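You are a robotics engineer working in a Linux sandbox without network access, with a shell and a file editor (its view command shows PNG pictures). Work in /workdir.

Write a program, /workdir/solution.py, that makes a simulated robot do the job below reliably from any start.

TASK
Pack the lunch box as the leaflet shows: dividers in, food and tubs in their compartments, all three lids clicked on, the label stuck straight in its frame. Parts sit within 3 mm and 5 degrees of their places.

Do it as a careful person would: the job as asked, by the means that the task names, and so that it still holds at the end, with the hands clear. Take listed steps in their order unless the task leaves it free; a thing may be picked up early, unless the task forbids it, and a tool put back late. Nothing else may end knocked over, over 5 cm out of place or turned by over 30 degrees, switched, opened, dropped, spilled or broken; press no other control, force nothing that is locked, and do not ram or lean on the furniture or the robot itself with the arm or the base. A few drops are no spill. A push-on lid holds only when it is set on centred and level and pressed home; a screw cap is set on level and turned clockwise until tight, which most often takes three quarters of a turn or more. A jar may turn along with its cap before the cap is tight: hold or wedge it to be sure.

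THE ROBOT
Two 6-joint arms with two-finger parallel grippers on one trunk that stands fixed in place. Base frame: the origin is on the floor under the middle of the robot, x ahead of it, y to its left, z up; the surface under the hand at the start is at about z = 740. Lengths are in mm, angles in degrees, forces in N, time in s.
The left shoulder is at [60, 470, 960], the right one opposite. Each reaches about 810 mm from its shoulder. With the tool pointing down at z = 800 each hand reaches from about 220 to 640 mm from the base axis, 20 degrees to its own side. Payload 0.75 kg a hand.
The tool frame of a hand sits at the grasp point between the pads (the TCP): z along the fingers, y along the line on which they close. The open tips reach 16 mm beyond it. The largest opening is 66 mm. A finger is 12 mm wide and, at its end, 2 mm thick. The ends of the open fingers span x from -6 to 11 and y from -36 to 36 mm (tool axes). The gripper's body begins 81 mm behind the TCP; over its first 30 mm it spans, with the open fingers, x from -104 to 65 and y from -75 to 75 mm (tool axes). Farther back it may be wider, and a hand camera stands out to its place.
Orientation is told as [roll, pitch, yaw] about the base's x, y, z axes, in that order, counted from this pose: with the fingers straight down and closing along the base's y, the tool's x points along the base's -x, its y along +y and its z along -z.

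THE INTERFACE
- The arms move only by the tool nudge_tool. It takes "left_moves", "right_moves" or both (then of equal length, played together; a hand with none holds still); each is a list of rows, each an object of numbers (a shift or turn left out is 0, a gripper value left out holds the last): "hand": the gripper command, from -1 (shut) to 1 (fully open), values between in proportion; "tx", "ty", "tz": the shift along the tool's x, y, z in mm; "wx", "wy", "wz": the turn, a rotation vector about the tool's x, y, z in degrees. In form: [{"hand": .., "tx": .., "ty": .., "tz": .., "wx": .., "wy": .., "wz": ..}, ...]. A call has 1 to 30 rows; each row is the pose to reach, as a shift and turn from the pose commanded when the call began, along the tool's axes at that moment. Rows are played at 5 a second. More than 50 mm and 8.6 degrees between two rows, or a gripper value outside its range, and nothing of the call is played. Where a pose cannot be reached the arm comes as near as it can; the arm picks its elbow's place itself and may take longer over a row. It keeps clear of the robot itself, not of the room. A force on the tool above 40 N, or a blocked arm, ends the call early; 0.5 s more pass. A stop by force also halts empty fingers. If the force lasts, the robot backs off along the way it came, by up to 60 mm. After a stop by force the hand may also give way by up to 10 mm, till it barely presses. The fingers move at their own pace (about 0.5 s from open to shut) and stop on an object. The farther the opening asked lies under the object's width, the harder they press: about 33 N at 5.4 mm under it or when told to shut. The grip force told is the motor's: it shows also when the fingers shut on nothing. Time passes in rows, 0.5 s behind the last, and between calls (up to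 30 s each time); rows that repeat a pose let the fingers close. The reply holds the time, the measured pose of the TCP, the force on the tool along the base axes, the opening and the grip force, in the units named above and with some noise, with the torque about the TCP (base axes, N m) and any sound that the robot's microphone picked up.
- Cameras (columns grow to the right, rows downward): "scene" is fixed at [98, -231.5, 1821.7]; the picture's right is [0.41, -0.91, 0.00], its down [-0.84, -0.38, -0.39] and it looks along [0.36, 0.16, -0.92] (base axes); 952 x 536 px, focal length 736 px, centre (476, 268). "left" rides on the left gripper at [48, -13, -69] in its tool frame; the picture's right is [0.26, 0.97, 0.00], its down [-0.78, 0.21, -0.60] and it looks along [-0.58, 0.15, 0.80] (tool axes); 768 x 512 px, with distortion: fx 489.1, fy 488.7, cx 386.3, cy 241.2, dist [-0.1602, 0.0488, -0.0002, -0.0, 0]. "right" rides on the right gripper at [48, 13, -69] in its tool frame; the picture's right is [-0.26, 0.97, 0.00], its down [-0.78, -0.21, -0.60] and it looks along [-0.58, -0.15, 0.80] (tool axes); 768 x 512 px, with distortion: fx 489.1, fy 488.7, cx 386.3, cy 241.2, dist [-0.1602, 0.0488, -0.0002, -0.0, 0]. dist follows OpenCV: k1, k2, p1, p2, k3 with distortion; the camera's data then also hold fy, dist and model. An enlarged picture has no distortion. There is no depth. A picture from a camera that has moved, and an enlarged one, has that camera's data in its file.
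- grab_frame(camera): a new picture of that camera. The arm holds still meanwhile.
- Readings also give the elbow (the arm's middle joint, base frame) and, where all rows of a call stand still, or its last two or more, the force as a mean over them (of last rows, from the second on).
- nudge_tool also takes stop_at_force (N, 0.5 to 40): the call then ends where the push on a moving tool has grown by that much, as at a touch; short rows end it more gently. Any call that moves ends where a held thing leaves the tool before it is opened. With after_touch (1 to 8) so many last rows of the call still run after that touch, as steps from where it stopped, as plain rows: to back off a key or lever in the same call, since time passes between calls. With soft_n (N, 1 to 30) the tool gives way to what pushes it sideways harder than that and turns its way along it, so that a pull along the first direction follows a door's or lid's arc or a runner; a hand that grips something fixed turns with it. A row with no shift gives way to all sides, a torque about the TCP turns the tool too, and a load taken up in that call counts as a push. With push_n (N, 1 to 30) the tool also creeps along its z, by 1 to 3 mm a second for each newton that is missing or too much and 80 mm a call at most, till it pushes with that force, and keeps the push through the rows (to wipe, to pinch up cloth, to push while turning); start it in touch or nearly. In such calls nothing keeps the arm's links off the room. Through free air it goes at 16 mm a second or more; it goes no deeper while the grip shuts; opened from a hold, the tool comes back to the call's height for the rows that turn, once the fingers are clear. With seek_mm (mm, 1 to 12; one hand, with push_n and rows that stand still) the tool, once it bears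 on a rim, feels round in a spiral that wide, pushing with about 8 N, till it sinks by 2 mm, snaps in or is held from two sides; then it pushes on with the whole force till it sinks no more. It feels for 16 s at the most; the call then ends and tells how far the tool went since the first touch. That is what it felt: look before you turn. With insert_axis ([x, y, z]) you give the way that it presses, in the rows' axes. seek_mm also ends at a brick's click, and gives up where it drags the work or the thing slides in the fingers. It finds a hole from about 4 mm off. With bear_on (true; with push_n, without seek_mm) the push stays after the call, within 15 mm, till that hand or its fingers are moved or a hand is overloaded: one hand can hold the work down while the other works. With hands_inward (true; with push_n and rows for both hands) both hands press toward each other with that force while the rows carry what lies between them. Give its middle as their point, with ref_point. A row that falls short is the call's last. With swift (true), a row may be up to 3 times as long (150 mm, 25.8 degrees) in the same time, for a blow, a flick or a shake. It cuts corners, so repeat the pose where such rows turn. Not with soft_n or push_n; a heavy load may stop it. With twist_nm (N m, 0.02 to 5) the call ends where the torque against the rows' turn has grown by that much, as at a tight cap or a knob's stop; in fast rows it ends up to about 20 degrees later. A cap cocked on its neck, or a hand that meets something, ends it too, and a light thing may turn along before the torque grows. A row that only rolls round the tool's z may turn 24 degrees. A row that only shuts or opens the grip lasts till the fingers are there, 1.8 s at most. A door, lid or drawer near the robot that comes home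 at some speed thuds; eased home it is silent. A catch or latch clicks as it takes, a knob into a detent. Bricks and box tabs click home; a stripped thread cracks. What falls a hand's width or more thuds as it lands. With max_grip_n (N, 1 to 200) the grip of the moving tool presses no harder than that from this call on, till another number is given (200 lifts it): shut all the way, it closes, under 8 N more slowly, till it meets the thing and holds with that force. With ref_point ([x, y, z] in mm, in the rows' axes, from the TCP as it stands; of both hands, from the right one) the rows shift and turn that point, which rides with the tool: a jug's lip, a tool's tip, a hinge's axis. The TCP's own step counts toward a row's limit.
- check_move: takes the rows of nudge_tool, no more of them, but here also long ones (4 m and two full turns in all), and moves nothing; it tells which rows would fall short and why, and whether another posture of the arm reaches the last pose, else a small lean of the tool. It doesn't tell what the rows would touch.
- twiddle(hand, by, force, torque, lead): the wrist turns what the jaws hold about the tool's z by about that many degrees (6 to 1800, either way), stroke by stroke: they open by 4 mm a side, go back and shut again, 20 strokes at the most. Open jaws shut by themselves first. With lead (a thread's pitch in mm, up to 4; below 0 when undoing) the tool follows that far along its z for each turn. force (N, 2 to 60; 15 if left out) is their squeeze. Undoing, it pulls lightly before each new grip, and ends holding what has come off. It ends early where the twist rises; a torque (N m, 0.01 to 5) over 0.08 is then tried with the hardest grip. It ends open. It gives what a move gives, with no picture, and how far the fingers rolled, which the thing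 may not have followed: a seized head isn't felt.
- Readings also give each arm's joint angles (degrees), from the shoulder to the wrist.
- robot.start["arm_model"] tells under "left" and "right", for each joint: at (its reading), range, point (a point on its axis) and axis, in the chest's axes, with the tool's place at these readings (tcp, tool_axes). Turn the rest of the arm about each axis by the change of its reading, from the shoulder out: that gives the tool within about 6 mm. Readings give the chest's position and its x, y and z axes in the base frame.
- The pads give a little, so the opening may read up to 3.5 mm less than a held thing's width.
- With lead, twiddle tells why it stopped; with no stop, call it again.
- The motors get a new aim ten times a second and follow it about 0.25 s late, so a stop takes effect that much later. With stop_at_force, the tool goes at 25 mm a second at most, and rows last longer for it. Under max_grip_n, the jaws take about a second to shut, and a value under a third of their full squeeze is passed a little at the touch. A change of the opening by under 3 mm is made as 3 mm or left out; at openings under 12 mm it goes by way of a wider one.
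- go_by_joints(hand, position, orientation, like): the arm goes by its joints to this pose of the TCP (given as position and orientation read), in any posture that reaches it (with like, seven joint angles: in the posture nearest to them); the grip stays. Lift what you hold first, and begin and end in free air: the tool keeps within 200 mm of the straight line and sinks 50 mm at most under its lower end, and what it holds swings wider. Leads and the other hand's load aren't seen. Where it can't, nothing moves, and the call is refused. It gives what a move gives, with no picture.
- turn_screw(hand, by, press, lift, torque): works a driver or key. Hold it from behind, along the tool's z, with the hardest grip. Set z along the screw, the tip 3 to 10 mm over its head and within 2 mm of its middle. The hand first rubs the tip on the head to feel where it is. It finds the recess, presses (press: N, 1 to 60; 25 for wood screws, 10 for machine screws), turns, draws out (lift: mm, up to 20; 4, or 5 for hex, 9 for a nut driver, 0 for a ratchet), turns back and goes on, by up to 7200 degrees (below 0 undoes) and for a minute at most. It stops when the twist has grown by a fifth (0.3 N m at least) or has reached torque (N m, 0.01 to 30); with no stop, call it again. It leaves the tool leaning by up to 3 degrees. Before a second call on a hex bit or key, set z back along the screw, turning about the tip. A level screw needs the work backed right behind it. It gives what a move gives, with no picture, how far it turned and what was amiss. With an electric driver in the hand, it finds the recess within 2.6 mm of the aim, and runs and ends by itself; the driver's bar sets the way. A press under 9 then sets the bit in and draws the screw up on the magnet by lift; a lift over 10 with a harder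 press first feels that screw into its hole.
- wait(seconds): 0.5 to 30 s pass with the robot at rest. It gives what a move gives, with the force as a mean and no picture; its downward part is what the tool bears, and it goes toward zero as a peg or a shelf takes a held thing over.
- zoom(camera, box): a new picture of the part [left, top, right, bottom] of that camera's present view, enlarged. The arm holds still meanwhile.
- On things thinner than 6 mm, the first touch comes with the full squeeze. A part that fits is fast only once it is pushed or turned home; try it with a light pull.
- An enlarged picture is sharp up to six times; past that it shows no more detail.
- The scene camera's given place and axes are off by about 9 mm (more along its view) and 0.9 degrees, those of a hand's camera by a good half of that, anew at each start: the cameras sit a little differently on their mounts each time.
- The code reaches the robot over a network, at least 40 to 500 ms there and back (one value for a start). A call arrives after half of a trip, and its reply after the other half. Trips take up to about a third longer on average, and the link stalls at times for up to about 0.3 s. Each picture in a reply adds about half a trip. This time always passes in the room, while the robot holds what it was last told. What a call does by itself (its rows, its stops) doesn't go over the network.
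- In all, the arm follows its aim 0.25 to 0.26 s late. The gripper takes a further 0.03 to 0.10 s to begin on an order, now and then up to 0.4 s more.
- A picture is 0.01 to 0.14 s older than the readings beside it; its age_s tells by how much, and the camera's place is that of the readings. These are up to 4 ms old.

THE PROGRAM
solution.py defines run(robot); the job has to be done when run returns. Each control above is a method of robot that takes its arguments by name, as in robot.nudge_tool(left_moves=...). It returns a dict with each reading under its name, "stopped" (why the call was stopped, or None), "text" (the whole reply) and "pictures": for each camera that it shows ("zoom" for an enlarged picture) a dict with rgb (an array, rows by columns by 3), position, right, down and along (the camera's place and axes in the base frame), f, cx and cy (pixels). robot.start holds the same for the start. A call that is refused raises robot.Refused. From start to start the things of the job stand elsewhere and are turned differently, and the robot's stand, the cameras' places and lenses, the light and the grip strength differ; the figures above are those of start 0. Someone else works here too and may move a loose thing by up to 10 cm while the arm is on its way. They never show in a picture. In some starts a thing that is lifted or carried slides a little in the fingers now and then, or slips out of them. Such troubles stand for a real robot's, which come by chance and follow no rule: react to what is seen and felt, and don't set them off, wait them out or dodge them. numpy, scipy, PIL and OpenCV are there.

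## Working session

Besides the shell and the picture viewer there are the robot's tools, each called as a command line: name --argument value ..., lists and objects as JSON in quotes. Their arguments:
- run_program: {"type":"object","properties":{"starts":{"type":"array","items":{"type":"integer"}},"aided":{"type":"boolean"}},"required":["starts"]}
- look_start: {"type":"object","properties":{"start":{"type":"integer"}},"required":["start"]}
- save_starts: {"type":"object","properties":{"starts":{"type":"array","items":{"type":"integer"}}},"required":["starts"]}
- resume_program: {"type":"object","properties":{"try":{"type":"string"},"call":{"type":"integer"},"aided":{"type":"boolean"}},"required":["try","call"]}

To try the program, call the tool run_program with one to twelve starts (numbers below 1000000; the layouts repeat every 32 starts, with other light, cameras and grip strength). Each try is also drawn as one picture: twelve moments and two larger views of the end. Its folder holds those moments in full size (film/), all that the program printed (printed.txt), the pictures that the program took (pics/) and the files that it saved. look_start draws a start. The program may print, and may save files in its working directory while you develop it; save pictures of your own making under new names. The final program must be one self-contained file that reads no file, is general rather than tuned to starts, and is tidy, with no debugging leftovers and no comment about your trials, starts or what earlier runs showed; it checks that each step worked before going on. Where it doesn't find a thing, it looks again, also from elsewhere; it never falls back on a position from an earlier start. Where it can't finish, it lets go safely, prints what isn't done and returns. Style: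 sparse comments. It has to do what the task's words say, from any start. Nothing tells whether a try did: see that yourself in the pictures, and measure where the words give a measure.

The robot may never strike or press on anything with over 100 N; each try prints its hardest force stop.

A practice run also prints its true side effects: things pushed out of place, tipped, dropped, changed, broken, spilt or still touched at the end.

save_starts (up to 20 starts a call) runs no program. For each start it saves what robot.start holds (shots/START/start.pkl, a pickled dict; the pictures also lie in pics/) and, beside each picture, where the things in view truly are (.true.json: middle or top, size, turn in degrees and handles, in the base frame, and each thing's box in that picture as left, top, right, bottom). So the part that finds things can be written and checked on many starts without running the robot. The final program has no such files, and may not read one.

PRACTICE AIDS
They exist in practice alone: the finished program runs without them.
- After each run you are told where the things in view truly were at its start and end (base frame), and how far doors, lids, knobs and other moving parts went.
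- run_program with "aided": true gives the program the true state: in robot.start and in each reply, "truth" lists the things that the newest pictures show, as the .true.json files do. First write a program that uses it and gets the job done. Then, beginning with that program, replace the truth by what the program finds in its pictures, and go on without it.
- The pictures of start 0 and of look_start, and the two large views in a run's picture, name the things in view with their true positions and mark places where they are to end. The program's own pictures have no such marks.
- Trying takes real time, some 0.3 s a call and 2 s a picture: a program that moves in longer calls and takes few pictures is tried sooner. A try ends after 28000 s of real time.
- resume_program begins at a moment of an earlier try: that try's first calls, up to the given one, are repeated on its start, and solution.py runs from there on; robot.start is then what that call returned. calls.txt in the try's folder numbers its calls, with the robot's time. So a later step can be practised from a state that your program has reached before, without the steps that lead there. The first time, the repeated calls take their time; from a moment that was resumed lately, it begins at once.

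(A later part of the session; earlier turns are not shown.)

```bash
cd /workdir && cat src/10_core.py src/20_arm.py
```

```text
"""Packs the lunch box: dividers, food, tubs, three lids and the label."""
import copy
import functools
import itertools

import cv2
import numpy as np
from scipy.ndimage import gaussian_filter1d, map_coordinates, maximum_filter1d

TABLE = 740.0
UP = np.array([0.0, 0.0, 1.0])
DOWNWARD = np.diag([-1.0, 1.0, -1.0])


class Failed(Exception):
    pass


class Stuck(Failed):
    """No hand gets at a thing."""


class Mishap(Failed):
    """A step went wrong in a way that a new look and a new try may mend."""


class OutOfReach(Mishap):
    def __init__(self, arm):
        super().__init__("the %s hand can't reach its place" % arm.side)


def unit(v):
    v = np.asarray(v, float)
    return v / (np.linalg.norm(v, axis=-1, keepdims=True) + 1e-12)


def norm(v):
    return float(np.linalg.norm(v))


def wrap(angle, period=360.0):
    return (angle + period / 2) % period - period / 2


def rot(vector):
    """Rotation matrix of a rotation vector in degrees."""
    return cv2.Rodrigues(np.radians(np.asarray(vector, float)))[0]


def rotvec(R):
    sine = np.array([R[2, 1] - R[1, 2], R[0, 2] - R[2, 0], R[1, 0] - R[0, 1]]) / 2
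    angle = np.arctan2(norm(sine), (np.trace(R) - 1) / 2)
    if angle > 3.0:
        return np.degrees(cv2.Rodrigues(np.ascontiguousarray(R))[0].ravel())
    return np.degrees(angle) * unit(sine)


def rx(angle):
    return rot([angle, 0, 0])


def ry(angle):
    return rot([0, angle, 0])


def rz(angle):
    return rot([0, 0, angle])


def bearing(v):
    return float(np.degrees(np.arctan2(v[1], v[0])))


def heading(angle):
    return np.array([np.cos(np.radians(angle)), np.sin(np.radians(angle)), 0.0])


class Pose:
    def __init__(self, p=(0, 0, 0), R=np.eye(3)):
        self.p, self.R = np.array(p, float), np.array(R, float)

    def __mul__(self, other):
        return Pose(self.p + self.R @ other.p, self.R @ other.R)

    def __call__(self, points):
        return np.asarray(points, float) @ self.R.T + self.p

    def inv(self):
        return Pose(-self.R.T @ self.p, self.R.T)

    def shifted(self, shift):
        return Pose(self.p + shift, self.R)

    def up(self, height):
        return self.shifted(UP * height)

    def nudged(self, x):
        """Shifted by x[:3] and turned about its own origin by x[3:], in the outer axes."""
        return Pose(self.p + x[:3], rot(x[3:6]) @ self.R)

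    def to(self, other):
        return np.r_[other.p - self.p, rotvec(other.R @ self.R.T)]

    def toward(self, other, part):
        return self.nudged(self.to(other) * part)

    @property
    def yaw(self):
        return bearing(self.R[:, 0])

    @property
    def tilt(self):
        return float(np.degrees(np.arccos(np.clip(self.R[2, 2], -1, 1))))


def standing(x, y, z, yaw=0.0):
    return Pose([x, y, z], rz(yaw))


def solve(residual, x, sigma, mean=None, scale=None, rounds=4):
    """Gauss-Newton with a Gaussian prior and, given a scale, Cauchy weights. Returns x and the data's information."""
    x = np.array(x, float)
    mean = np.zeros(len(x)) if mean is None else mean
    prior = 1 / np.asarray(sigma, float) ** 2
    for _ in range(rounds):
        r = residual(x)
        J = np.column_stack([(residual(x + step) - r) / 0.01 for step in 0.01 * np.eye(len(x))])
        dx = np.zeros(len(x))
        for _ in range(1 if scale is None else 4):
            w = np.ones(len(r)) if scale is None else 1 / (1 + ((r + J @ dx) / scale) ** 2)
            info = J.T @ (J * w[:, None])
            dx = -np.linalg.solve(info + np.diag(prior), J.T @ (w * r) + prior * (x - mean))
        x += dx
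        if np.abs(dx).max() < 0.02:
            break
    return x, info


# ---------------------------------------------------------------- pictures

def told_pose(picture):
    u, _, vt = np.linalg.svd(np.array([picture["right"], picture["down"], picture["along"]], float).T)
    return Pose(picture["position"], u @ vt)


class View:
    """A picture with the calibrated pose of its camera."""

    def __init__(self, picture, pose, white=(1, 1, 1)):
        self.pose, self.white = pose, np.array(white, float)
        self.rgb = picture["rgb"].astype(np.float32) / np.float32(white)
        self.f = np.array([picture["f"], picture.get("fy", picture["f"])], float)
        self.centre = np.array([picture["cx"], picture["cy"]], float)
        self.dist = np.array(picture.get("dist", np.zeros(5)), float)
        self.size = np.array(self.rgb.shape[1::-1])
        self.grey = self.rgb.mean(2)
        self.hidden = np.zeros(self.grey.shape, bool)
        self.brightness = self.table_brightness()

    def table_brightness(self):
        rgb = self.rgb[::4, ::4].reshape(-1, 3)
        level = rgb.mean(1)
        plain = (np.ptp(rgb, axis=1) < 0.15 * level) & (level > 0.5 * np.percentile(level, 85))
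        return float(np.percentile(level[plain], 40)) if plain.sum() > 50 else float(np.percentile(level, 70))

    def hide(self, points, margin=3):
        """Marks what a convex body covers."""
        ahead = (points - self.pose.p) @ self.pose.R[:, 2] > 5
        if ahead.sum() > 2:
            hull = cv2.convexHull(np.int32(np.clip(np.round(self.project(points[ahead])), -9000, 9000)))
            cv2.fillConvexPoly(self.hidden.view(np.uint8), hull, 1)
            cv2.polylines(self.hidden.view(np.uint8), [hull], True, 1, int(2 * margin) + 1)

    def warp(self, r2):
        return 1 + r2 * (self.dist[0] + r2 * (self.dist[1] + r2 * self.dist[4]))

    def project(self, points, pose=None):
        pose = pose or self.pose
        local = (np.asarray(points, float) - pose.p) @ pose.R
        xy = local[..., :2] / np.maximum(local[..., 2:], 1.0)
        return xy * self.warp(np.minimum((xy ** 2).sum(-1, keepdims=True), 2.0)) * self.f + self.centre

    def rays(self, uv):
        seen = xy = (np.asarray(uv, float) - self.centre) / self.f
        for _ in range(10):
            xy = seen / self.warp((xy ** 2).sum(-1, keepdims=True))
        return unit(np.concatenate([xy, np.ones_like(xy[..., :1])], -1) @ self.pose.R.T)

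    def on_level(self, uv, z):
        rays = self.rays(uv)
        return self.pose.p + rays * (z - self.pose.p[2]) / np.minimum(rays[..., 2:], -0.05)

    def sample(self, image, uv, outside=np.nan):
        return map_coordinates(image, [uv[..., 1], uv[..., 0]], order=1, cval=outside)

    def shows(self, points, margin=3):
        uv = self.project(points)
        inside = ((uv >= margin) & (uv < self.size - 1 - margin)).all(-1)
        col, row = np.moveaxis(np.clip(np.round(uv), 0, self.size - 1).astype(int), -1, 0)
        return inside & ~self.hidden[row, col]

    def pixels_per_mm(self, point):
        return self.f[0] / max((point - self.pose.p) @ self.pose.R[:, 2], 20.0)

    def ridges(self, width, point, rest=0.0):
        """A copy that shows what is brighter than its ground and, near a point, narrower than this, and a share of the rest."""
        view, size = copy.copy(self), 2 * int(width * self.pixels_per_mm(point) / 2) + 1
        smooth = cv2.GaussianBlur(self.rgb, (0, 0), 0.8) + 10
        ground = cv2.morphologyEx(smooth, cv2.MORPH_OPEN, cv2.getStructuringElement(cv2.MORPH_ELLIPSE, (size, size)))
        view.rgb, view.brightness = np.log(smooth / ground) + rest * np.log(ground), 0.3
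        view.grey = view.rgb.mean(2)
        return view

    def flat(self, image, centre, half, z, step):
        """The image as seen from above on the level z; rows run along x, columns along y."""
        xs, ys = (c + np.arange(-h, h + step / 2, step) for c, h in zip(centre, np.broadcast_to(half, 2)))
        grid = np.stack(np.broadcast_arrays(xs[:, None], ys[None], z), -1)
        blur = step * self.pixels_per_mm(grid[len(xs) // 2, len(ys) // 2]) / 2.5
        if blur > 0.6:
            image = cv2.GaussianBlur(image, (0, 0), blur)
        top = cv2.remap(image, self.project(grid).astype(np.float32), None, cv2.INTER_LINEAR,
                        borderMode=cv2.BORDER_REPLICATE)
        return top, self.shows(grid, 1), grid

    def edges(self, image, outline, reach, least, pose=None):
        """Where the image falls, going outward, within reach pixels of each point of an outline."""
        points, outward, along = outline
        uv = self.project(points, pose)
        tangent = unit(self.project(points + 0.3 * along, pose) - uv)
        normal = tangent[:, ::-1] * [1, -1]
        normal *= np.where(((self.project(points + 0.3 * outward, pose) - uv) * normal).sum(1) < 0, -1, 1)[:, None]
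        offsets = np.arange(-reach - 3, reach + 3.01, 0.5)
        line = uv[:, None] + offsets[None, :, None] * normal[:, None]
        profile = self.sample(image, line)
        unseen = np.isnan(profile) | (self.sample(self.hidden.view(np.uint8), line, 1) > 0)
        fall = -2 * gaussian_filter1d(np.nan_to_num(profile), 1.5, axis=1, order=1)
        unseen = maximum_filter1d(unseen, 11, axis=1)
        fall[unseen] = 0
        peak = (fall > np.roll(fall, 1, 1)) & (fall >= np.roll(fall, -1, 1)) & (np.abs(offsets) <= reach)
        best = np.clip((fall * peak * (1 - 0.5 * (offsets / (reach + 1)) ** 2)).argmax(1), 1, len(offsets) - 2)
        k = np.arange(len(best))
        a, b, c = fall[k, best - 1], fall[k, best], fall[k, best + 1]
        found = peak[k, best] & (b > least) & (a > 0) & (c > 0)
        offset = offsets[best] + np.clip(0.25 * (a - c) / np.minimum(a - 2 * b + c, -1e-9), -0.5, 0.5)
        return found, uv + offset[:, None] * normal, normal, ~unseen[:, len(offsets) // 2]


def segment(start, end, outward, step):
    start, end = np.array(start, float), np.array(end, float)
    n = max(2, int(norm(end - start) / step) + 1)
    return np.stack([np.linspace(start, end, n), np.tile(outward, (n, 1)), np.tile(unit(end - start), (n, 1))])


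def joined(parts):
    return np.concatenate(list(parts), 1)


def rectangle(a, b, z, corner, step):
    return joined([segment([corner - a, s * b, z], [a - corner, s * b, z], [0, s, 0], step) for s in (1, -1)]
                  + [segment([s * a, corner - b, z], [s * a, b - corner, z], [s, 0, 0], step) for s in (1, -1)])


def frame_marks(a, b, z, corner=2, step=2):
    """Both edges of a bright line round a rectangle."""
    inner = rectangle(a - 2.4, b - 2.4, z, corner, step)
    inner[1] *= -1
    return joined([rectangle(a, b, z, corner, step), inner])


def circle(radius, z, n=60):
    outward = np.array([heading(a) for a in np.arange(n) * 360 / n])
    return np.stack([outward * radius + UP * z, outward, np.cross(UP, outward)])


def placed(pose, outline):
    return np.stack([pose(outline[0]), outline[1] @ pose.R.T, outline[2] @ pose.R.T])


def fit_edges(parts, sigma, reaches, x=None, slack=0.6):
    """Fits parameters so that outlines meet the edges in pictures.

    Each part is (view, image, least step, outline as a function of the parameters). Returns the parameters,
    their information, how many points lie on an edge and how many are in sight.
    """
    x = np.zeros(len(sigma)) if x is None else x
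    info, hits, in_sight = np.zeros((len(x), len(x))), 0, 0
    for reach in reaches:
        marks = [view.edges(image, outline(x), reach, least) for view, image, least, outline in parts]
        scale = max(slack, reach / 5)

        def residual(y):
            return np.concatenate([((part[0].project(part[3](y)[0][ok]) - uv[ok]) * normal[ok]).sum(1)
                                   for part, (ok, uv, normal, _) in zip(parts, marks)]) / scale

        in_sight = sum(int(mark[3].sum()) for mark in marks)
        if sum(mark[0].sum() for mark in marks) < 4:
            return x, 0 * info, 0, in_sight
        x, info = solve(residual, x, sigma, scale=1.0, rounds=2)
        hits = int((np.abs(residual(x)) < 2).sum())
    return x, info, hits, in_sight


# ---------------------------------------------------------------- arms

JOINTS = [0, 1, 3, 4, 5, 6]
# Half the play that friction leaves between a joint and its command, in degrees.
PLAY = np.array([0.27, 0.7, 0.48, 0.08, 0.18, 0.38])
# The share of it that a joint has to be led by while the others move too.
LEAD = np.array([0.9, 1.0, 0.72, 1.0, 1.0, 1.0])
# The joints' stiffness in N m a degree.
STIFFNESS = np.array([0.75, 4.6, 4.0, 0.4, 0.65, 0.3])
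READY = np.array([-15.0, -25.0, 113.0, 0.0, 92.0, 0.0])
ASIDE = READY - [40, 0, 0, 0, 0, 0]
OPENING = 66.0


class Arm:
    """One arm. Poses are true ones unless called told; joint angles are as read."""

    def __init__(self, robot, side):
        self.robot, self.side = robot, side
        model = robot.start["arm_model"][side]
        points = np.array(model["point"], float)
        self.sense = 1 if model["axis"][0][2] > 0 else -1
        self.shoulder = points[1] + np.round(robot.start["chest position"])
        self.upper, self.fore = norm(points[3] - points[1]), norm(points[5] - points[3])
        self.hand = norm(model["tcp"] - points[5])
        elbow = points[3] - points[1]
        self.crook = np.degrees(np.arctan2(elbow @ heading(self.sense * model["at"][0]), elbow[2])) - model["at"][1]
        self.limits = np.array(model["range"], float)[JOINTS]
        self.offset = self.calibrated = np.zeros(6)
        self.base = Pose()
        self.snaps = 0
        self.read(robot.start)
        self.command = self.sent = self.q.copy()
        self.told_mount = self.told(self.q).inv() * told_pose(robot.start["pictures"][side])
        self.mount = self.told_mount
        self.play = PLAY.copy()
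        self.white = np.ones(3)
        self.gap = OPENING

    def told(self, q):
        swing = rz(self.sense * q[0])
        fore = swing @ ry(q[1] + q[2])
        R = fore @ rz(self.sense * q[3]) @ ry(q[4]) @ rz(self.sense * q[5])
        upper = swing @ ry(q[1] + self.crook)
        return Pose(self.shoulder + self.upper * upper[:, 2] + self.fore * fore[:, 2] + self.hand * R[:, 2], R)

    def told_joints(self, pose, near):
        """The joint angles nearest to near, and by how far the wrist stays inside the arm's reach."""
        wrist = pose.p - self.hand * pose.R[:, 2] - self.shoulder
        span = norm(wrist)
        spare = self.upper + self.fore - span
        span = np.clip(span, 50, self.upper + self.fore - 0.01)
        lift = np.degrees(np.arccos((self.upper ** 2 + span ** 2 - self.fore ** 2) / (2 * self.upper * span)))
        bend = np.degrees(np.arccos((span ** 2 - self.upper ** 2 - self.fore ** 2) / (2 * self.upper * self.fore)))
        swing = bearing(wrist)
        shoulder = np.degrees(np.arctan2(norm(wrist[:2]), wrist[2])) - lift - self.crook
        elbow = bend + self.crook
        M = (rz(swing) @ ry(shoulder + elbow)).T @ pose.R
        options = []
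        for s in (1, -1):
            roll = bearing(s * M[:2, 2])
            pitch = s * np.degrees(np.arccos(np.clip(M[2, 2], -1, 1)))
            spin = bearing(((rz(roll) @ ry(pitch)).T @ M)[:, 0])
            options.append(np.array([self.sense * swing, shoulder, elbow, self.sense * roll, pitch, self.sense * spin]))
        return min(options, key=lambda q: abs(wrap(q[3] - near[3]))), spare

    def forward(self, q):
        return self.base * self.told(q + self.offset)

    def joints(self, pose, near=None, spare=8.0, margin=4.0):
        """Joint angles for a pose, or None where it is out of reach."""
        q, left = self.told_joints(self.base.inv() * pose, np.zeros(6) if near is None else near)
        q = q - self.offset
        inside = (q > self.limits[:, 0] + margin) & (q < self.limits[:, 1] - margin)
        return q if left >= spare and inside.all() else None

    def read(self, reply):
        roll, pitch, yaw = reply[self.side + "_orientation"]
        pose = Pose(reply[self.side + "_position"], rz(yaw) @ ry(pitch) @ rx(roll) @ DOWNWARD)
        angles = np.array(reply[self.side + "_joint angles"], float)[JOINTS]
        self.q = self.told_joints(pose, angles)[0] if abs(angles[4]) > 8 else angles
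        self.width = reply[self.side + "_width"]
        self.force = np.array(reply[self.side + "_ft_force"], float)
        self.snaps += "snap" in str(reply.get("heard"))
        self.reply = reply

    @property
    def pose(self):
        return self.forward(self.q)

    def play_at(self, q):
        """The shoulder's friction grows with its load."""
        wrist = self.upper * np.sin(np.radians(q[1] + self.crook)) + self.fore * np.sin(np.radians(q[1] + q[2]))
        return self.play * [1, 0.2 + 0.8 * abs(wrist) / 450, 1, 1, 1, 1]

    def send(self, commands, gap=None, **options):
        """Plays joint commands as rows. Returns whether all were played."""
        if gap is not None:
            self.gap = gap
        steps, last = [], self.command
        for command in commands:
            change = self.told(last).to(self.told(command))
            n = int(max(norm(change[:3]) / 45, norm(change[3:]) / 8)) + 1
            steps += [last + (command - last) * k / n for k in range(1, n + 1)]
            last = command
        over = next((k for k, q in enumerate(steps) if q[4] * self.command[4] < 0), None)
        if over is None:
            return self.play_rows(steps, gap, options)
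        bent = [k for k, q in enumerate(steps) if abs(q[4]) > 8]
        before = max([k for k in bent if k < over], default=-1)
        after = min([k for k in bent if k >= over], default=len(steps) - 1)
        return (self.play_rows(steps[:before + 1], gap, options) and self.flip_wrist(steps[before + 1:after + 1])
                and self.send(steps[after + 1:], gap, **options))

    def flip_wrist(self, steps):
        """Passes the stretched wrist, where rows don't say which way it shall bend."""
        q, pose = steps[-1], self.told(steps[-1])
        M = pose.R @ DOWNWARD
        angles = np.degrees([np.arctan2(M[2, 1], M[2, 2]), -np.arcsin(M[2, 0]), np.arctan2(M[1, 0], M[0, 0])])
        try:
            self.read(self.robot.go_by_joints(hand=self.side, position=pose.p.tolist(), orientation=angles.tolist(),
                                              like=np.insert(q, 2, 0.0).tolist()))
        except self.robot.Refused:
            self.play_rows(steps, None, {})
        done = not self.reply["stopped"] and np.abs(self.q - q).max() < 20
        self.command = q.copy() if done else self.q.copy()
        return done

    def play_rows(self, steps, gap, options):
        for first in range(0, len(steps), 30):
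            base, rows = self.told(self.command).inv(), []
            for command in steps[first:first + 30]:
                step = base * self.told(command)
                row = dict(zip(("tx", "ty", "tz", "wx", "wy", "wz"), map(float, np.r_[step.p, rotvec(step.R)])))
                rows.append(row if gap is None else dict(row, hand=float(np.clip(2 * gap / OPENING - 1, -1, 1))))
            reply = self.robot.nudge_tool(**{self.side + "_moves": rows}, **options)
            self.read(reply)
            if reply["stopped"] or "out of reach" in reply["text"]:
                self.command = self.q.copy()
                return False
            self.command = self.sent = steps[first:first + 30][-1].copy()
        return True

    def track(self, path, gap=None, free=True, **options):
        """Follows joint angles, leading each joint by its play. In free air the lead is checked against the readings."""
        lead, last, commands = self.command - self.q, self.q, []
        lead = np.clip(lead, -self.play_at(last), self.play_at(last))
        for q in path:
            lead = lead + (np.sign(q - last) * LEAD * self.play_at(q) - lead) * np.minimum(1, np.abs(q - last) / 0.06)
            commands.append(q + lead)
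            last = q
        start = self.q
        done = self.send(commands, gap, **options)
        if done and free:
            play, lag = self.play_at(self.q), self.command - self.q
            sliding = (np.abs(self.q - start) > 0.1) & (np.abs(lead) > 0.9 * LEAD * play)
            self.command = self.q + np.where(sliding, (lag + lead) / 2, np.clip(lag, -1.2 * play, 1.2 * play))
        return done

    def line(self, goal, speed=120.0, near=None):
        """Joint angles along a straight line, from here or from the posture near, easing in and out."""
        path, near = [], self.q if near is None else near
        start = self.forward(near)
        change = start.to(goal)
        for part in eased(max(norm(change[:3]) / speed, norm(change[3:]) / (speed / 4))):
            near = self.joints(start.nudged(change * part), near, 0.5 if part > 0.999 else -3.0, 0.0)
            if near is None:
                raise OutOfReach(self)
            path.append(near)
        return path

    def go(self, *goals, speed=120.0, gap=None, **options):
        path = []
        for goal in goals:
            path += self.line(goal, speed, path[-1] if path else None)
        return self.track(path, gap, **options)

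    def arc(self, start, end, lift=0.0):
        """Joint angles along a way by the joints, on which the shoulder lifts by some degrees."""
        seconds = max(norm(self.forward(start).p - self.forward(end).p) / 200, np.abs(end - start).max() / 38, lift / 8)
        hump = lift * np.array([0, -1, 0, 0, 1, 0])
        return [start + (end - start) * part + hump * np.sin(np.pi * min(part, 1)) ** 0.6 for part in eased(seconds)]

    def swing(self, q, gap=None):
        return self.track(self.arc(self.q, q), gap)

    def settle(self, goal, within=0.8, point=(0, 0, 0), height=1.2, turn=0.8, patience=10):
        """Corrects in free air until a point of the tool is where the goal has it; the demands ease with each try.

        Joints that have arrived are left in the middle of their play, where they keep still.
        """
        target = self.joints(goal, self.q, 0.5, 0.0)
        if target is None:
            raise OutOfReach(self)
        stuck = np.zeros(6)
        for k in range(patience + 9):
            start, play, at = self.q, self.play_at(self.q), self.pose(point)
            error, slack = goal(point) - at, 1 + 0.07 * k + 0.2 * max(0, k - patience)
            if max(norm(error[:2]) / within, abs(error[2]) / height, norm(self.pose.to(goal)[3:]) / turn) <= slack:
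                return
            J = np.column_stack([(self.forward(start + step)(point) - at) / 0.01 for step in 0.01 * np.eye(6)])
            miss = target - start
            miss[3:] *= np.abs(miss[3:]) > 0.6 * turn
            rest = error - J @ miss
            miss[:3] += np.linalg.solve(J[:, :3].T @ J[:, :3] + 2 * np.eye(3), J[:, :3].T @ rest)
            effect = np.linalg.norm(J * np.array([1 / within, 1 / within, 1 / height])[:, None], axis=0)
            sense = np.sign(miss) * (np.abs(miss) * np.maximum(effect, 1 / turn) > 0.4)
            lead = np.maximum(sense * (self.command - start) + 0.25 * play * (stuck == sense), 0.6 * play)
            if not self.send([start + 0.8 * miss * np.abs(sense) + sense * np.minimum(lead, 2.2 * play)]):
                raise Mishap("the %s hand was stopped" % self.side)
            stuck = sense * (sense * (self.q - start) < 0.3 * np.abs(miss))

    def rest(self, goal, within, point, height, turn, patience):
        """Settles and lets the joints go slack, unless that keeps moving the tool off again."""
        for attempt in range(4):
            self.settle(goal, within, point, height, turn, patience)
            before = self.pose(point)
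            if attempt < 3:
                self.relax()
            error = goal(point) - self.pose(point)
            if norm(self.pose(point) - before) < 1 or max(norm(error[:2]) / within, abs(error[2]) / height) < 1.5:
                return

    def pressing(self, q, point, force):
        """The command under which a point of the tool, held up in the posture q, pushes straight down with this force."""
        lever = np.array([self.forward(q)(point)[2] - self.forward(q + step)(point)[2] for step in 0.01 * np.eye(6)])
        lever = np.degrees(lever / 0.01) / 1000
        return q + force * lever / STIFFNESS + self.play_at(q) * np.clip(lever / 0.03, -1, 1)

    def feel_play(self):
        """Measures the joints' play by moving them to and fro."""
        home, lags = self.command.copy(), []
        for sense in (1, -1, 1):
            goal = home + sense * 2.0 * np.array([1, -1, 1, 1, -1, 1])
            self.send([self.command + (goal - self.command) * part for part in np.linspace(0.1, 1, 10)])
            lags.append(self.command - self.q)
        first = (lags[0] + lags[2]) / 2
        felt = np.abs(first - lags[1]) / 2 / (self.play_at(self.q) / self.play)
        self.play = np.clip((felt + PLAY) / 2, 0.6 * PLAY, 1.3 * PLAY)
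        self.command = self.command - (first + lags[1]) / 2

    def set_gap(self, gap, force=200.0, slack=True):
        """Opens or shuts the fingers. Unless its joints go slack first, the arm creeps on toward its command."""
        if slack:
            self.relax()
        self.send([self.command], gap, max_grip_n=force)
        return self.width

    def relax(self):
        self.send([self.q.copy()])

    def picture(self):
        picture = self.robot.grab_frame(camera=self.side)["pictures"][self.side]
        if abs(self.q[4]) > 8:
            self.q = self.told_joints(told_pose(picture) * self.told_mount.inv(), self.q)[0]
        return picture


def eased(seconds):
    """Parts of a way, one a row, for a move that would take this long at its top speed."""
    if seconds <= 0.2:
        return np.array([1.0]) if seconds < 0.05 else np.array([0.7, 1.0])
    ramp = [0.3, 0.65] if seconds > 0.6 else [0.5]
    tail = [0.7, 0.42, 0.2, 0.07] if seconds > 0.6 else [0.5, 0.15]
    steps = np.array(ramp + [1.0] * max(0, int(np.ceil(5 * seconds - sum(ramp) - sum(tail)))) + tail)
    return np.cumsum(steps) / steps.sum()
```

```bash
cd /workdir && cat src/40_things.py src/50_plan.py
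```

```text
# ---------------------------------------------------------------- things

FLOOR = 4.0
TRAY = np.array([144.0, 84.5, 12.0])
HANDLES = (-78, 78)
LYING = np.array([6.0, 6.0, 0.01, 0.01, 0.01, 8.0])


def block(xs, ys, zs):
    return np.array(list(itertools.product(xs, ys, zs)), float)


def turned(*rings):
    return np.vstack([circle(radius, z, 48)[0] for radius, z in rings])


def lump(a, b, height, power, upright):
    """A superellipsoid."""
    ring = circle(1, 0, 48)[0]
    ring = ring / (np.abs(ring) ** power).sum(1, keepdims=True) ** (1 / power) * [a, b, 0]
    return np.vstack([ring * (1 - abs(t) ** upright) ** (1 / upright) + UP * (1 + t) * height / 2
                      for t in np.sin(np.linspace(-1.45, 1.45, 13))])


def silhouette(hull, eye, step):
    """The outline of a convex body, seen from a place."""
    middle = hull.mean(0)
    rays = unit(hull - eye)
    sight = unit(rays.mean(0))
    side = unit(np.cross(sight, [0.3, 0.9, 0.1]))
    flat = rays @ np.array([side, np.cross(sight, side)]).T * (norm(middle - eye) / np.maximum(rays @ sight, 0.1))[:, None]
    order = cv2.convexHull(np.float32(flat), returnPoints=False).ravel()
    order = np.r_[order, order[0]]
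    way = np.r_[0, np.cumsum(np.linalg.norm(np.diff(flat[order], axis=0), axis=1))]
    marks = np.arange(step / 2, way[-1], step)
    points = np.column_stack([np.interp(marks, way, hull[order, k]) for k in range(3)])
    along = unit(np.diff(hull[order], axis=0))[np.searchsorted(way, marks) - 1]
    outward = unit(np.cross(along, points - eye))
    outward *= np.sign(((points - middle) * outward).sum(1))[:, None]
    return np.stack([points, outward, np.cross(unit(points - eye), outward)])


class Kind:
    """A convex shape that stands on its origin and is gripped across its y.

    colour: red against the table's brightness, green over red and blue over red, then how far each of these and its
    mottling may stray. channels: the mix of colours in which it
    is brighter than its ground, by at least contrast. marks: edges to use in place of its silhouette. rough: how far
    its true outline strays, in mm. width: the opening that the fingers read on it.
    """

    def __init__(self, name, hull, colour=None, channels=(0, 0, -1), contrast=0.2, marks=None, rough=1.0,
                 round=False, squeeze=200.0, hold=14.0, width=2.0):
        self.name, self.hull, self.colour, self.channels, self.contrast = name, hull, colour, channels, contrast
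        self.marks, self.rough, self.round, self.squeeze, self.hold = marks, rough, round, squeeze, hold
        self.half, self.height = np.ptp(hull[:, :2], axis=0) / 2, hull[:, 2].max()
        self.corner = 0.0 if len(hull) == 8 else self.half[1] * (1.0 if round else 0.6)
        self.level = self.height / 2 if marks is None else marks[0, 0, 2]
        self.boxed, self.width = self, width

    def outline(self, pose, eye):
        """In the thing's own axes."""
        if self.marks is not None:
            return self.marks
        return silhouette(self.hull, pose.inv()(eye), 1.0 + self.half[0] / 60)

    def image(self, rgb, brightness):
        return rgb @ np.float32(self.channels) / np.float32(brightness * self.contrast)

    def traced(self, view, pose):
        """The pose nearby at which the outline lies on the picture's edges, or None."""
        pose, fitting, visible = fit_pose(self, pose, [view], reach=2.5)
        dbg("      traced", self.name, pose.p, "%.1f fit %.2f vis %.2f like %.2f" % (pose.yaw, fitting, visible, self.likeness(view, pose)), truth_of("", pose.p))
        needed = 0.8 if self is LABEL else 0.3 + 0.3 / self.rough ** 2
        return pose if fitting > needed and visible > 0.2 else None

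    def likeness(self, view, pose):
        """How well the colour at a pose suits this kind, from 0 to 1."""
        ring = circle(1, 0, 16)[0] * np.r_[self.half, 0]
        points = pose(np.vstack([ring * part for part in (0.5, 0.6, 0.7)]) + UP * 0.85 * self.height)
        uv = view.project(points[view.shows(points)])
        if self.colour is None or len(uv) < 8:
            return float(self.colour is None)
        colours = np.array([view.sample(view.rgb[..., k], uv) for k in range(3)]) + 3
        r, g, b = np.median(colours, 1)
        mottle = np.divide(*np.percentile(colours.sum(0), (85, 15)))
        miss = np.log(np.array([r / view.brightness, g / r, b / r, mottle]) / (*self.colour[0], 1)) / self.colour[1]
        return float(np.exp(-0.5 * miss @ miss))


class Divider(Kind):
    """Known by its bright top face and its ends."""

    def __init__(self, name, length):
        a = length / 2
        super().__init__(name, block((-a, a), (-1.5, 1.5), (0, 40)), ((0.6, 0.39, 0.23), (0.6, 0.35, 0.6, 9)), (1, -1, 0),
                         0.1, rectangle(a, 1.5, 40, 0.7, 2.5), hold=28)

    def outline(self, pose, eye):
        sides = silhouette(self.hull, pose.inv()(eye), 1.5)
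        return joined([self.marks, sides[:, (np.abs(sides[0, :, 0]) > self.half[0] - 0.01) & (sides[0, :, 2] > 5)]])


class Crumbed(Kind):
    """Known by how vivid it is, which its shadow doesn't change."""

    def image(self, rgb, brightness):
        return vividness(rgb, 2, brightness) / 0.25


class Glazed(Kind):
    """Known from above by its upper half, since the lower one mirrors the ground."""

    def outline(self, pose, eye):
        eye = pose.inv()(eye)
        return silhouette(self.hull[self.hull[:, 2] > 0.51 * self.height * (unit(eye)[2] > 0.82)], eye, 1.5)


class ClearLid(Kind):
    """Its edges are bright or dark by what they mirror, so only their direction counts."""

    def outline(self, pose, eye):
        return joined([self.marks, silhouette(self.hull * 0.965, pose.inv()(eye), 1.5)])

    def traced(self, view, pose):
        down, across = np.gradient(cv2.GaussianBlur(self.image(view.rgb, view.brightness), (0, 0), 1.5))
        lines = np.dstack([down ** 2 - across ** 2, -2 * down * across]) / (down ** 2 + across ** 2 + 0.015)[..., None]
        lines = cv2.GaussianBlur(lines, (0, 0), 1.2) * ~view.hidden[..., None]
        points, _, along = placed(pose, self.outline(pose, view.pose.p))
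        u, v = unit(view.project(points + along) - view.project(points)).T
        steps = np.arange(-12, 12.1, 0.75)
        shifts = block(steps, steps, range(-3, 4))
        met = cv2.remap(lines, np.float32(view.project(points + shifts[:, None])), None, cv2.INTER_LINEAR)
        scores = (met * np.column_stack([u * u - v * v, 2 * u * v])).sum(2).mean(1)
        shift = shifts[scores.argmax()]
        dbg("      traced", shift, "%.2f of %.2f" % (scores.max(), view.shows(points + shift).mean()))
        return pose.shifted(shift * [1, 1, 0]) if scores.max() > 0.48 * max(0.4, view.shows(points + shift).mean()) else None


class Lidded(Kind):
    """A clear lid over the box, known by being cooler in colour than all round it."""

    def __init__(self, name, hull, hold):
        super().__init__(name, hull, rough=1.3, round=True, squeeze=12.0, hold=hold, width=55.2)
        self.level = self.height - 5.5

    def outline(self, pose, eye):
        return silhouette(self.hull[self.hull[:, 2] >= self.height - 11] * [0.96, 0.96, 1], pose.inv()(eye), 1.5)

    def image(self, rgb, brightness):
        return -vividness(rgb, 2, brightness) / 0.05


class Band(Kind):
    """The label's red band, without its lettering."""

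    def image(self, rgb, brightness):
        return cv2.morphologyEx(vividness(rgb, 1, brightness), cv2.MORPH_CLOSE, np.ones((9, 9))).clip(0.15) / 0.25


def vividness(rgb, channel, brightness):
    return (rgb[..., 0] - rgb[..., channel]) / (rgb[..., 0] + rgb[..., channel] + np.float32(0.1 * brightness))


LONG = Divider("long divider", 239)
SHORT = Divider("short divider", 170)
CROQUETTE = Crumbed("croquette", lump(34, 26.2, 28.5, 2.5, 2.8) + [0.6, -1.1, 0], ((1.11, 0.57, 0.19), (0.4, 0.25, 0.6, 2)),
                    rough=3, squeeze=4.0, width=43.2)
RIB = Glazed("rib", lump(31.1, 19.4, 29, 4.7, 3.9) + [0.2, 0.2, 0], ((0.44, 0.53, 0.49), (0.5, 0.4, 0.5, 3)),
             rough=2, squeeze=4.0, width=36.0)
BITE = Crumbed("chicken bite", lump(17.9, 17.9, 27, 2, 2.7), ((0.82, 0.48, 0.21), (0.4, 0.25, 0.6, 2)),
               rough=3, round=True, squeeze=4.0, width=31.8)
ROLL = Kind("rice roll", turned((18.5, 0), (18.5, 22)), ((1.38, 1, 1), (0.3, 0.1, 0.12, 1.5)), (0, 0, 1),
            marks=circle(17.7, 22, 80), round=True, squeeze=4.0, hold=15, width=32.5)
RADISH = Kind("radish tub", turned((22, 0), (25, 30)), ((1.45, 1.05, 0.94), (0.3, 0.1, 0.2, 0.3)), (0, 1, -1), 0.08,
              circle(24.8, 30, 100), round=True, squeeze=8.0, hold=22, width=47.5)
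SAUCE = Kind("sauce tub", RADISH.hull, ((0.64, 0.36, 0.28), (0.5, 0.35, 0.5, 1)), (1, -0.5, -0.5), 0.1,
             RADISH.marks, round=True, squeeze=8.0, hold=22, width=47.5)
TUB_LID = ClearLid("tub lid", turned((29, 0), (29, 11)), ((1.03, 1, 1), (0.25, 0.06, 0.08, 0.2)), (0.33, 0.34, 0.33), 0.03,
                   circle(25.7, 10.5, 100), rough=1.3, round=True, squeeze=12.0, hold=7, width=55.2)
TUB_LID.boxed = Lidded("tub lid", TUB_LID.hull, TUB_LID.hold)
CAPPED_TUB = Lidded("closed tub", turned((22, 0), (29, 24), (29, 35)), 31)
BIG_LID = Kind("big lid", block((-127, 127), (-92.5, 92.5), (0, 12)), None, (0, 0.3, 0.7), 0.12, frame_marks(32.3, 42.3, 12),
               hold=22.5, width=13.1)
LABEL = Kind("label", block((-25, 25), (-35, 35), (0, 0.2)), ((1.43, 1, 1), (0.35, 0.12, 0.15, 9)), (1, 0, 0),
             marks=rectangle(25, 35, 0, 1.5, 1.5))
BAND = Band("band", block((-25, 25), (-8.55, 8.55), (0, 0.2)), marks=rectangle(25, 8.55, 0, 1, 1))
CLOSED_BOX = Kind("box", block((-127, 127), (-92.5, 92.5), (0, 53.5)), None, BIG_LID.channels, BIG_LID.contrast,
                  frame_marks(32.3, 42.3, 53.5))
LUNCH_BOX = Kind("box", block((-123, 123), (-88.5, 88.5), (0, 50)), None, (0.33, 0.34, 0.33), 0.12, RIM_LINE)


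class Thing:
    """Its place is in the box's axes; so is its seat, once it lies in the box."""

    def __init__(self, kind, x=0.0, y=0.0, z=FLOOR, yaw=0.0):
        self.kind, self.place = kind, standing(x, y, z, yaw)
        self.box = self.seat = self.last = None
        self.tries = self.placings = self.dips = self.limit = 0

    @property
    def pose(self):
        return self.box.pose * self.seat if self.box else self.seat

    @property
    def slotted(self):
        return bool(self.box) and isinstance(self.kind, Divider)

    @property
    def look(self):
        return self.kind.boxed if self.box else self.kind

    def put(self, pose, box=None):
        self.box, self.seat = box, box.pose.inv() * pose if box else pose

    def lose(self, where=None):
        self.last = self.pose if where is None else Pose(where, (self.pose or self.last).R)
        self.put(None)

    def miss(self):
        """How far it lies from its place, in mm and in degrees."""
        if not self.box or self.slotted:
            return (0, 0) if self.box else (np.inf, np.inf)
        return norm((self.seat.p - self.place.p)[:2]), abs(wrap(self.seat.yaw - self.place.yaw, 180)) * (not self.kind.round)


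def search(view, kind, centre, half, floor, yaw=0.0, turn=90.0, expected=False):
    """Likely poses of a thing that stands within a rectangle of the table, each with a score of at most 1.

    Where the thing is expected, its colour counts for less and nearness to the middle for a little.
    """
    step, found, eye = 1.5, [], view.pose.p
    half = np.broadcast_to(half, 2)
    counts = np.ceil(half / 90).astype(int)
    tile = half / counts
    reach = int(norm(kind.half) / step) + 16
    yaws = [0] if kind.round else yaw + np.linspace(-turn, turn, 2 * int(turn * kind.half.max() / kind.rough / 130) + 3)
    image = kind.image(view.rgb, view.brightness)
    # Squaring a direction makes it the same as its opposite.
    power = 2 if isinstance(kind, ClearLid) else 1
    for index in itertools.product(*map(range, counts)):
        middle = np.r_[centre[:2] - half + (2 * np.array(index) + 1) * tile, floor + kind.level]
        top, seen, grid = view.flat(image, middle[:2], tile + reach * step, middle[2], step)
        seen = np.float32(cv2.erode(seen.view(np.uint8), np.ones((3, 3))))
        if not seen.any():
            continue
        blur = max(0.8, 0.6 * kind.rough)
        slope = np.dstack(np.gradient(cv2.GaussianBlur(top, (0, 0), blur))) @ np.complex64([1, 1j])
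        slope = (slope / (np.abs(slope) + 0.2 / blur)) ** power * seen
        best, best_yaw = np.zeros(top.shape), np.zeros(top.shape)
        for angle in yaws:
            pose = standing(*middle[:2], floor, angle)
            outline = placed(pose, kind.outline(pose, eye))
            points, beside, ahead = (eye + (p - eye) * (middle[2] - eye[2]) / (p[:, 2:] - eye[2])
                                     for p in (outline[0], outline[0] + outline[1], outline[0] + outline[2]))
            outward = np.cross(unit(ahead - points), UP)
            inward = (outward @ [1, 1j, 0] * np.sign(((points - beside) * outward).sum(1))) ** power
            ends = np.abs(outline[1] @ pose.R[:, 0]) > 0.5
            weight = (1 + ends * len(ends) / max(1, ends.sum()) * isinstance(kind, Divider))
            kernel = np.zeros((3, 2 * reach + 1, 2 * reach + 1), np.float32)
            cells = tuple(np.clip(np.round((points - middle)[:, :2] / step).astype(int) + reach, 0, 2 * reach).T)
            for layer, values in zip(kernel, (inward.real, inward.imag, 1)):
                np.add.at(layer, cells, values * weight / weight.sum())
            score = cv2.filter2D(slope.real.copy(), -1, kernel[0]) + cv2.filter2D(slope.imag.copy(), -1, kernel[1])
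            score /= np.sqrt(np.maximum(cv2.filter2D(seen, -1, kernel[2]), 0.2))
            best_yaw[score > best] = angle
            best = np.maximum(best, score)
        best -= 0.05 * expected * (((grid - middle)[..., :2] / tile) ** 2).sum(-1)
        peaks = (best == cv2.dilate(best, np.ones((7, 7)))) & (best > 0.15)
        for i, j in np.argwhere(peaks[reach:-reach, reach:-reach]) + reach:
            pose = standing(*grid[i, j, :2], floor, best_yaw[i, j])
            found.append((best[i, j] * max(0.35 * expected, kind.likeness(view, pose)) ** 0.5, pose))
    return sorted(found, key=lambda entry: -entry[0])


def fit_pose(kind, pose, views, sigma=LYING, reach=5.0, pivot=None):
    """Lays a thing's outline on the pictures; sigma is in the axes of the pivot, or else the thing's own.

    Returns the pose, the share of the outline in sight that lies on an edge, and the share in sight.
    """
    pivot = pivot or pose
    rest = pivot.inv() * pose

    def moved(x):
        return pivot * Pose(x[:3], rot(x[3:6])) * rest

    def grown(outline, x):
        return placed(moved(x), np.stack([outline[0] + x[6] * outline[1], outline[1], outline[2]]))

    scale = max(view.pixels_per_mm(pose.p) for view in views)
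    images = [cv2.GaussianBlur(kind.image(view.rgb, view.brightness), (0, 0), max(0.5, 0.2 * kind.rough * scale))
              for view in views]
    sigma = np.r_[sigma[:3], np.multiply(sigma[3:], 0.001 if kind.round else 1), 0.1 * kind.rough]
    x, least = np.zeros(7), 0.3 / max(1.0, 0.25 * kind.rough * scale)
    for mm in (reach, max(reach / 2, kind.rough), kind.rough, kind.rough):
        outlines = [kind.outline(moved(x), view.pose.p) for view in views]
        parts = [(view, image, least, lambda y, outline=outline: grown(outline, y))
                 for view, image, outline in zip(views, images, outlines)]
        x, _, hits, in_sight = fit_edges(parts, sigma, [max(2.0, round(mm * scale))], x, max(0.6, 0.6 * (kind.rough - 1) * scale))
    dbg('      fit', kind.name, x, hits, in_sight) if globals().get('VERBOSE') else 0
    return moved(x), hits / max(in_sight, 10), in_sight / sum(outline.shape[1] for outline in outlines)


# ---------------------------------------------------------------- room and grasps

PAD = np.array([3.0, 0.0, 11.0])
HAND_BODY = [((-32, 28), (-75, 75), (-105, -81)), ((-45, 40), (-45, 45), (-215, -105)), ((38, 62), (-25, 25), (-84, -60)),
             ((-104, -45), (-24, 24), (-135, -97))]


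def finger(gap, side, depths):
    return np.vstack([block(np.linspace(-1.45 - 0.35 * t, 8.47 + 0.2 * t, 4),
                            side * (gap / 2 + np.array([0.094 * t, 1.5 + 0.44 * min(t, 58)])), [16 - t]) for t in depths])


@functools.lru_cache(64)
def hand_points(gap):
    """Points on the hand's surface, in tool axes."""
    depths = np.r_[0:48:1.5, 48:98:7]
    body = [block(*(np.linspace(a, b, int((b - a) / 25) + 2) for a, b in part)) for part in HAND_BODY]
    return np.vstack([finger(gap, 1, depths), finger(gap, -1, depths)] + body)


def arm_parts(arm, q):
    """The arm as convex bodies."""
    tool, q = arm.forward(q), q + arm.offset
    elbow = arm.shoulder + arm.upper * (rz(arm.sense * q[0]) @ ry(q[1] + arm.crook))[:, 2]
    cube = block(*[(-38, 38)] * 3)
    return ([tool(finger(arm.width, side, np.arange(0, 98, 4))) for side in (1, -1)]
            + [tool(np.vstack([block((-15, 0, 21), side * (arm.width / 2 + np.array([0.08 * (16 - z), 16, 31])), [z])
                               for z in (-30, -55, -81)])) for side in (1, -1)]
            + [tool(block(*part)) for part in HAND_BODY]
            + [np.vstack([elbow + cube, end + cube]) for end in (arm.shoulder, tool([0, 0, -arm.hand]))])


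class Solid:
    """A block that stands on the origin of its pose; corner rounds its upright edges and bevel its level ones."""

    def __init__(self, pose, a, b, height, corner=0.0, bevel=0.0):
        self.pose, self.half = pose * Pose([0, 0, height / 2]), np.array([a, b, height / 2])
        self.corner, self.bevel = corner, bevel

    def distance(self, points):
        d = np.abs((points - self.pose.p) @ self.pose.R) - self.half + [self.corner, self.corner, self.bevel]
        out = np.maximum(d, 0)
        flat = np.hypot(out[..., 0], out[..., 1]) + np.minimum(d[..., :2].max(-1), 0) - self.corner + self.bevel
        return np.hypot(np.maximum(flat, 0), out[..., 2]) + np.minimum(np.maximum(flat, d[..., 2]), 0) - self.bevel

    def corners(self):
        return self.pose(block(*[(-h, h) for h in self.half]))


PLATFORM = Solid(standing(-124, 0, 0), 300, 650, 862)


def solid_of(kind, pose):
    return Solid(pose, *kind.half, kind.height, kind.corner, 11.0 * (kind.rough > 1.5))


def walls(pose, a, b, height, thickness):
    return ([Solid(pose * Pose([s * (a - thickness / 2), 0, 0]), thickness / 2, b, height) for s in (1, -1)]
            + [Solid(pose * Pose([0, s * (b - thickness / 2), 0]), a, thickness / 2, height) for s in (1, -1)])


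def clearance(poses, points, solids, most=30.0):
    """For each pose, how near its points come to any of the solids."""
    cloud = np.array([pose(points) for pose in poses])
    least = np.full(len(poses), most)
    for solid in solids:
        extent = np.abs(solid.pose.R) @ solid.half + most
        low = cloud[..., 2].min(0) < solid.pose.p[2] + extent[2]
        if low.any():
            near = (np.abs(cloud[:, low, :2] - solid.pose.p[:2]) < extent[:2]).all(-1).any(1)
            least[near] = np.minimum(least[near], solid.distance(cloud[near][:, low]).min(1))
    return least


@functools.lru_cache(None)
def grasps(kind):
    """Tool poses in the thing's axes, each as (cost, on taking it, once it hangs in the fingers)."""
    spots, rolls, pitches = [(0, 0, 0, 0), (1.5, 0, 3, 0), (4, 0, 5.5, 0)], [0], range(-40, 41, 10)
    upright = kind in (LONG, SHORT)
    if kind in (TUB_LID, CAPPED_TUB, RADISH, SAUCE):
        spots, pitches = spots[:1 if kind.rough > 1 else 3], [*pitches, -35, 35, -45, 45]
    elif upright:
        spots = [(abs(x) / 25, x, 0, 0) for x in ((0, -40, 40) if kind is LONG else (-24, 24))]
        rolls, pitches = [0, -4, 4, -8, 8, -13, 13, -18, 18, -24, 24, -30, 30], range(-30, 31, 10)
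    elif kind is BIG_LID:
        spots, pitches = [(0, x, 0, 90) for x in HANDLES], range(-30, 31, 10)
    elif kind.rough > 1.5:
        rolls, pitches = [0, -12, 12, -20, 20, -23, 23] if kind.round else [0, -6, 6], [*pitches, -5, 5]
    options = []
    for (cost, x, z, yaw), pitch, roll in itertools.product(spots, pitches, rolls):
        if abs(roll) * z > 100:
            continue
        rise = abs(roll) / (5 if upright else 9) + min(abs(pitch) / 14, 2.1) * (kind is TUB_LID)
        taking = standing(x, 0, kind.hold + z + rise, yaw) * Pose(R=rx(roll) @ ry(pitch) @ DOWNWARD) * Pose(-PAD)
        hanging = standing(x, 0, kind.hold) * Pose(R=ry(pitch) @ DOWNWARD) * Pose(-PAD) if upright else taking
        cost += (pitch / 15) ** 2 + abs(pitch) / 20 + abs(roll) * (1 if upright else (1 + z) / 8)
        options.append((cost, taking, hanging))
    return sorted(options, key=lambda entry: entry[0])


def turns(kind, pose):
    return [pose * Pose(R=rz(angle)) for angle in range(0, 360, 15 if kind.round else 180)]


def reach_cost(arm, tool, rise):
    """What speaks against a posture, and its joint angles; None where the tool can't be there and rise from it."""
    span = max(norm(tool.up(z)([0, 0, -arm.hand]) - arm.shoulder) for z in (0, rise))
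    spare = arm.upper + arm.fore - span
    q = arm.joints(tool, None, 4, np.array([8, 1, 8, 8, 8, 8])) if 4 < spare < 385 else None
    if q is None or q[4] < 10:
        return None
    stretch = max(0, 14 - spare) ** 2 / 8 + max(0, 30 - spare) ** 2 / 120 + max(0, 70 - spare) / 25
    return stretch + max(0, 16 - q[4]) / 4 + (q[5] / 140) ** 4 + (q[3] / 60) ** 2, q


def stances(arm, poses, grasp, points, solids, soft):
    """The poses of a thing at which this grasp is possible, as (cost, pose, joint angles)."""
    options = [(pose, reach_cost(arm, pose * grasp, TABLE + 65 - pose.p[2])) for pose in poses]
    options = [(pose, *found) for pose, found in options if found]
    if not options:
        return []
    tools = [pose * grasp for pose, _, _ in options]
    room, far = clearance(tools, points, solids, 8.0), clearance(tools, points, soft, 15.0)
    return [(cost + 0.5 * max(0, 5 - r) ** 2 + (15 - f) / 10, pose, q)
            for (pose, cost, q), r, f in zip(options, room, far) if r > -0.7]


class Plan:
    """One arm takes a thing and sets it down at the pose end. The tool's poses are in the thing's axes."""

    def __init__(self, cost, arm, taking, hanging, end, gap):
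        self.cost, self.arm, self.taking, self.hanging, self.end, self.gap = cost, arm, taking, hanging, end, gap


def grip_width(kind):
    """The opening at which the fingers touch a thing."""
    return 14.0 if kind is BIG_LID else min(2 * kind.half[1], kind.width + 3.5 - (kind.rough > 1.5))


def best_plan(arms, kind, start, end, solids, soft, margins=(7, 4.5), dislike=None):
    """The cheapest way to bring a thing from start to end; margins are the fingers' play on each side as they take it."""
    best, narrow = None, hand_points(min(OPENING, grip_width(kind) + 2))
    near = norm(start.p - end.p) < 15
    for (cost, taking, hanging), arm in itertools.product(grasps(kind), arms):
        if best and cost > best.cost:
            break
        ends = [entry for entry in stances(arm, turns(kind, end), hanging, narrow, solids, soft)
                if not best or cost + entry[0] < best.cost]
        lean = 180 - hanging.tilt
        for extra, margin in enumerate(margins if ends else ()):
            gap = min(OPENING, grip_width(kind) + 2 * margin)
            low = max(0, 3.2 - taking(hand_points(gap))[:, 2].min())
            starts = stances(arm, turns(kind, start), taking, np.vstack([hand_points(gap), narrow]), solids, soft)
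            for (a, first, p), (b, last, q) in itertools.product(starts, ends):
                total = cost + 1.5 * extra + 2 * low ** 2 + a + b + abs(p[5] - q[5]) / 120 * (1 + lean / 8)
                total += (dislike(arm, q) if dislike else 0) + 4 * (near and abs(p[5] - q[5]) > 12)
                if not best or total < best.cost:
                    turn = start.inv() * first
                    total += 3 * (kind in (CROQUETTE, RIB) and abs(wrap(last.yaw - turn.yaw - end.yaw)) > 90)
                    if not best or total < best.cost:
                        best = Plan(total, arm, turn * taking, turn * hanging, last * turn.inv(), gap)
            if starts and not low and min(entry[0] for entry in starts) < 1.5:
                break
    return best
```

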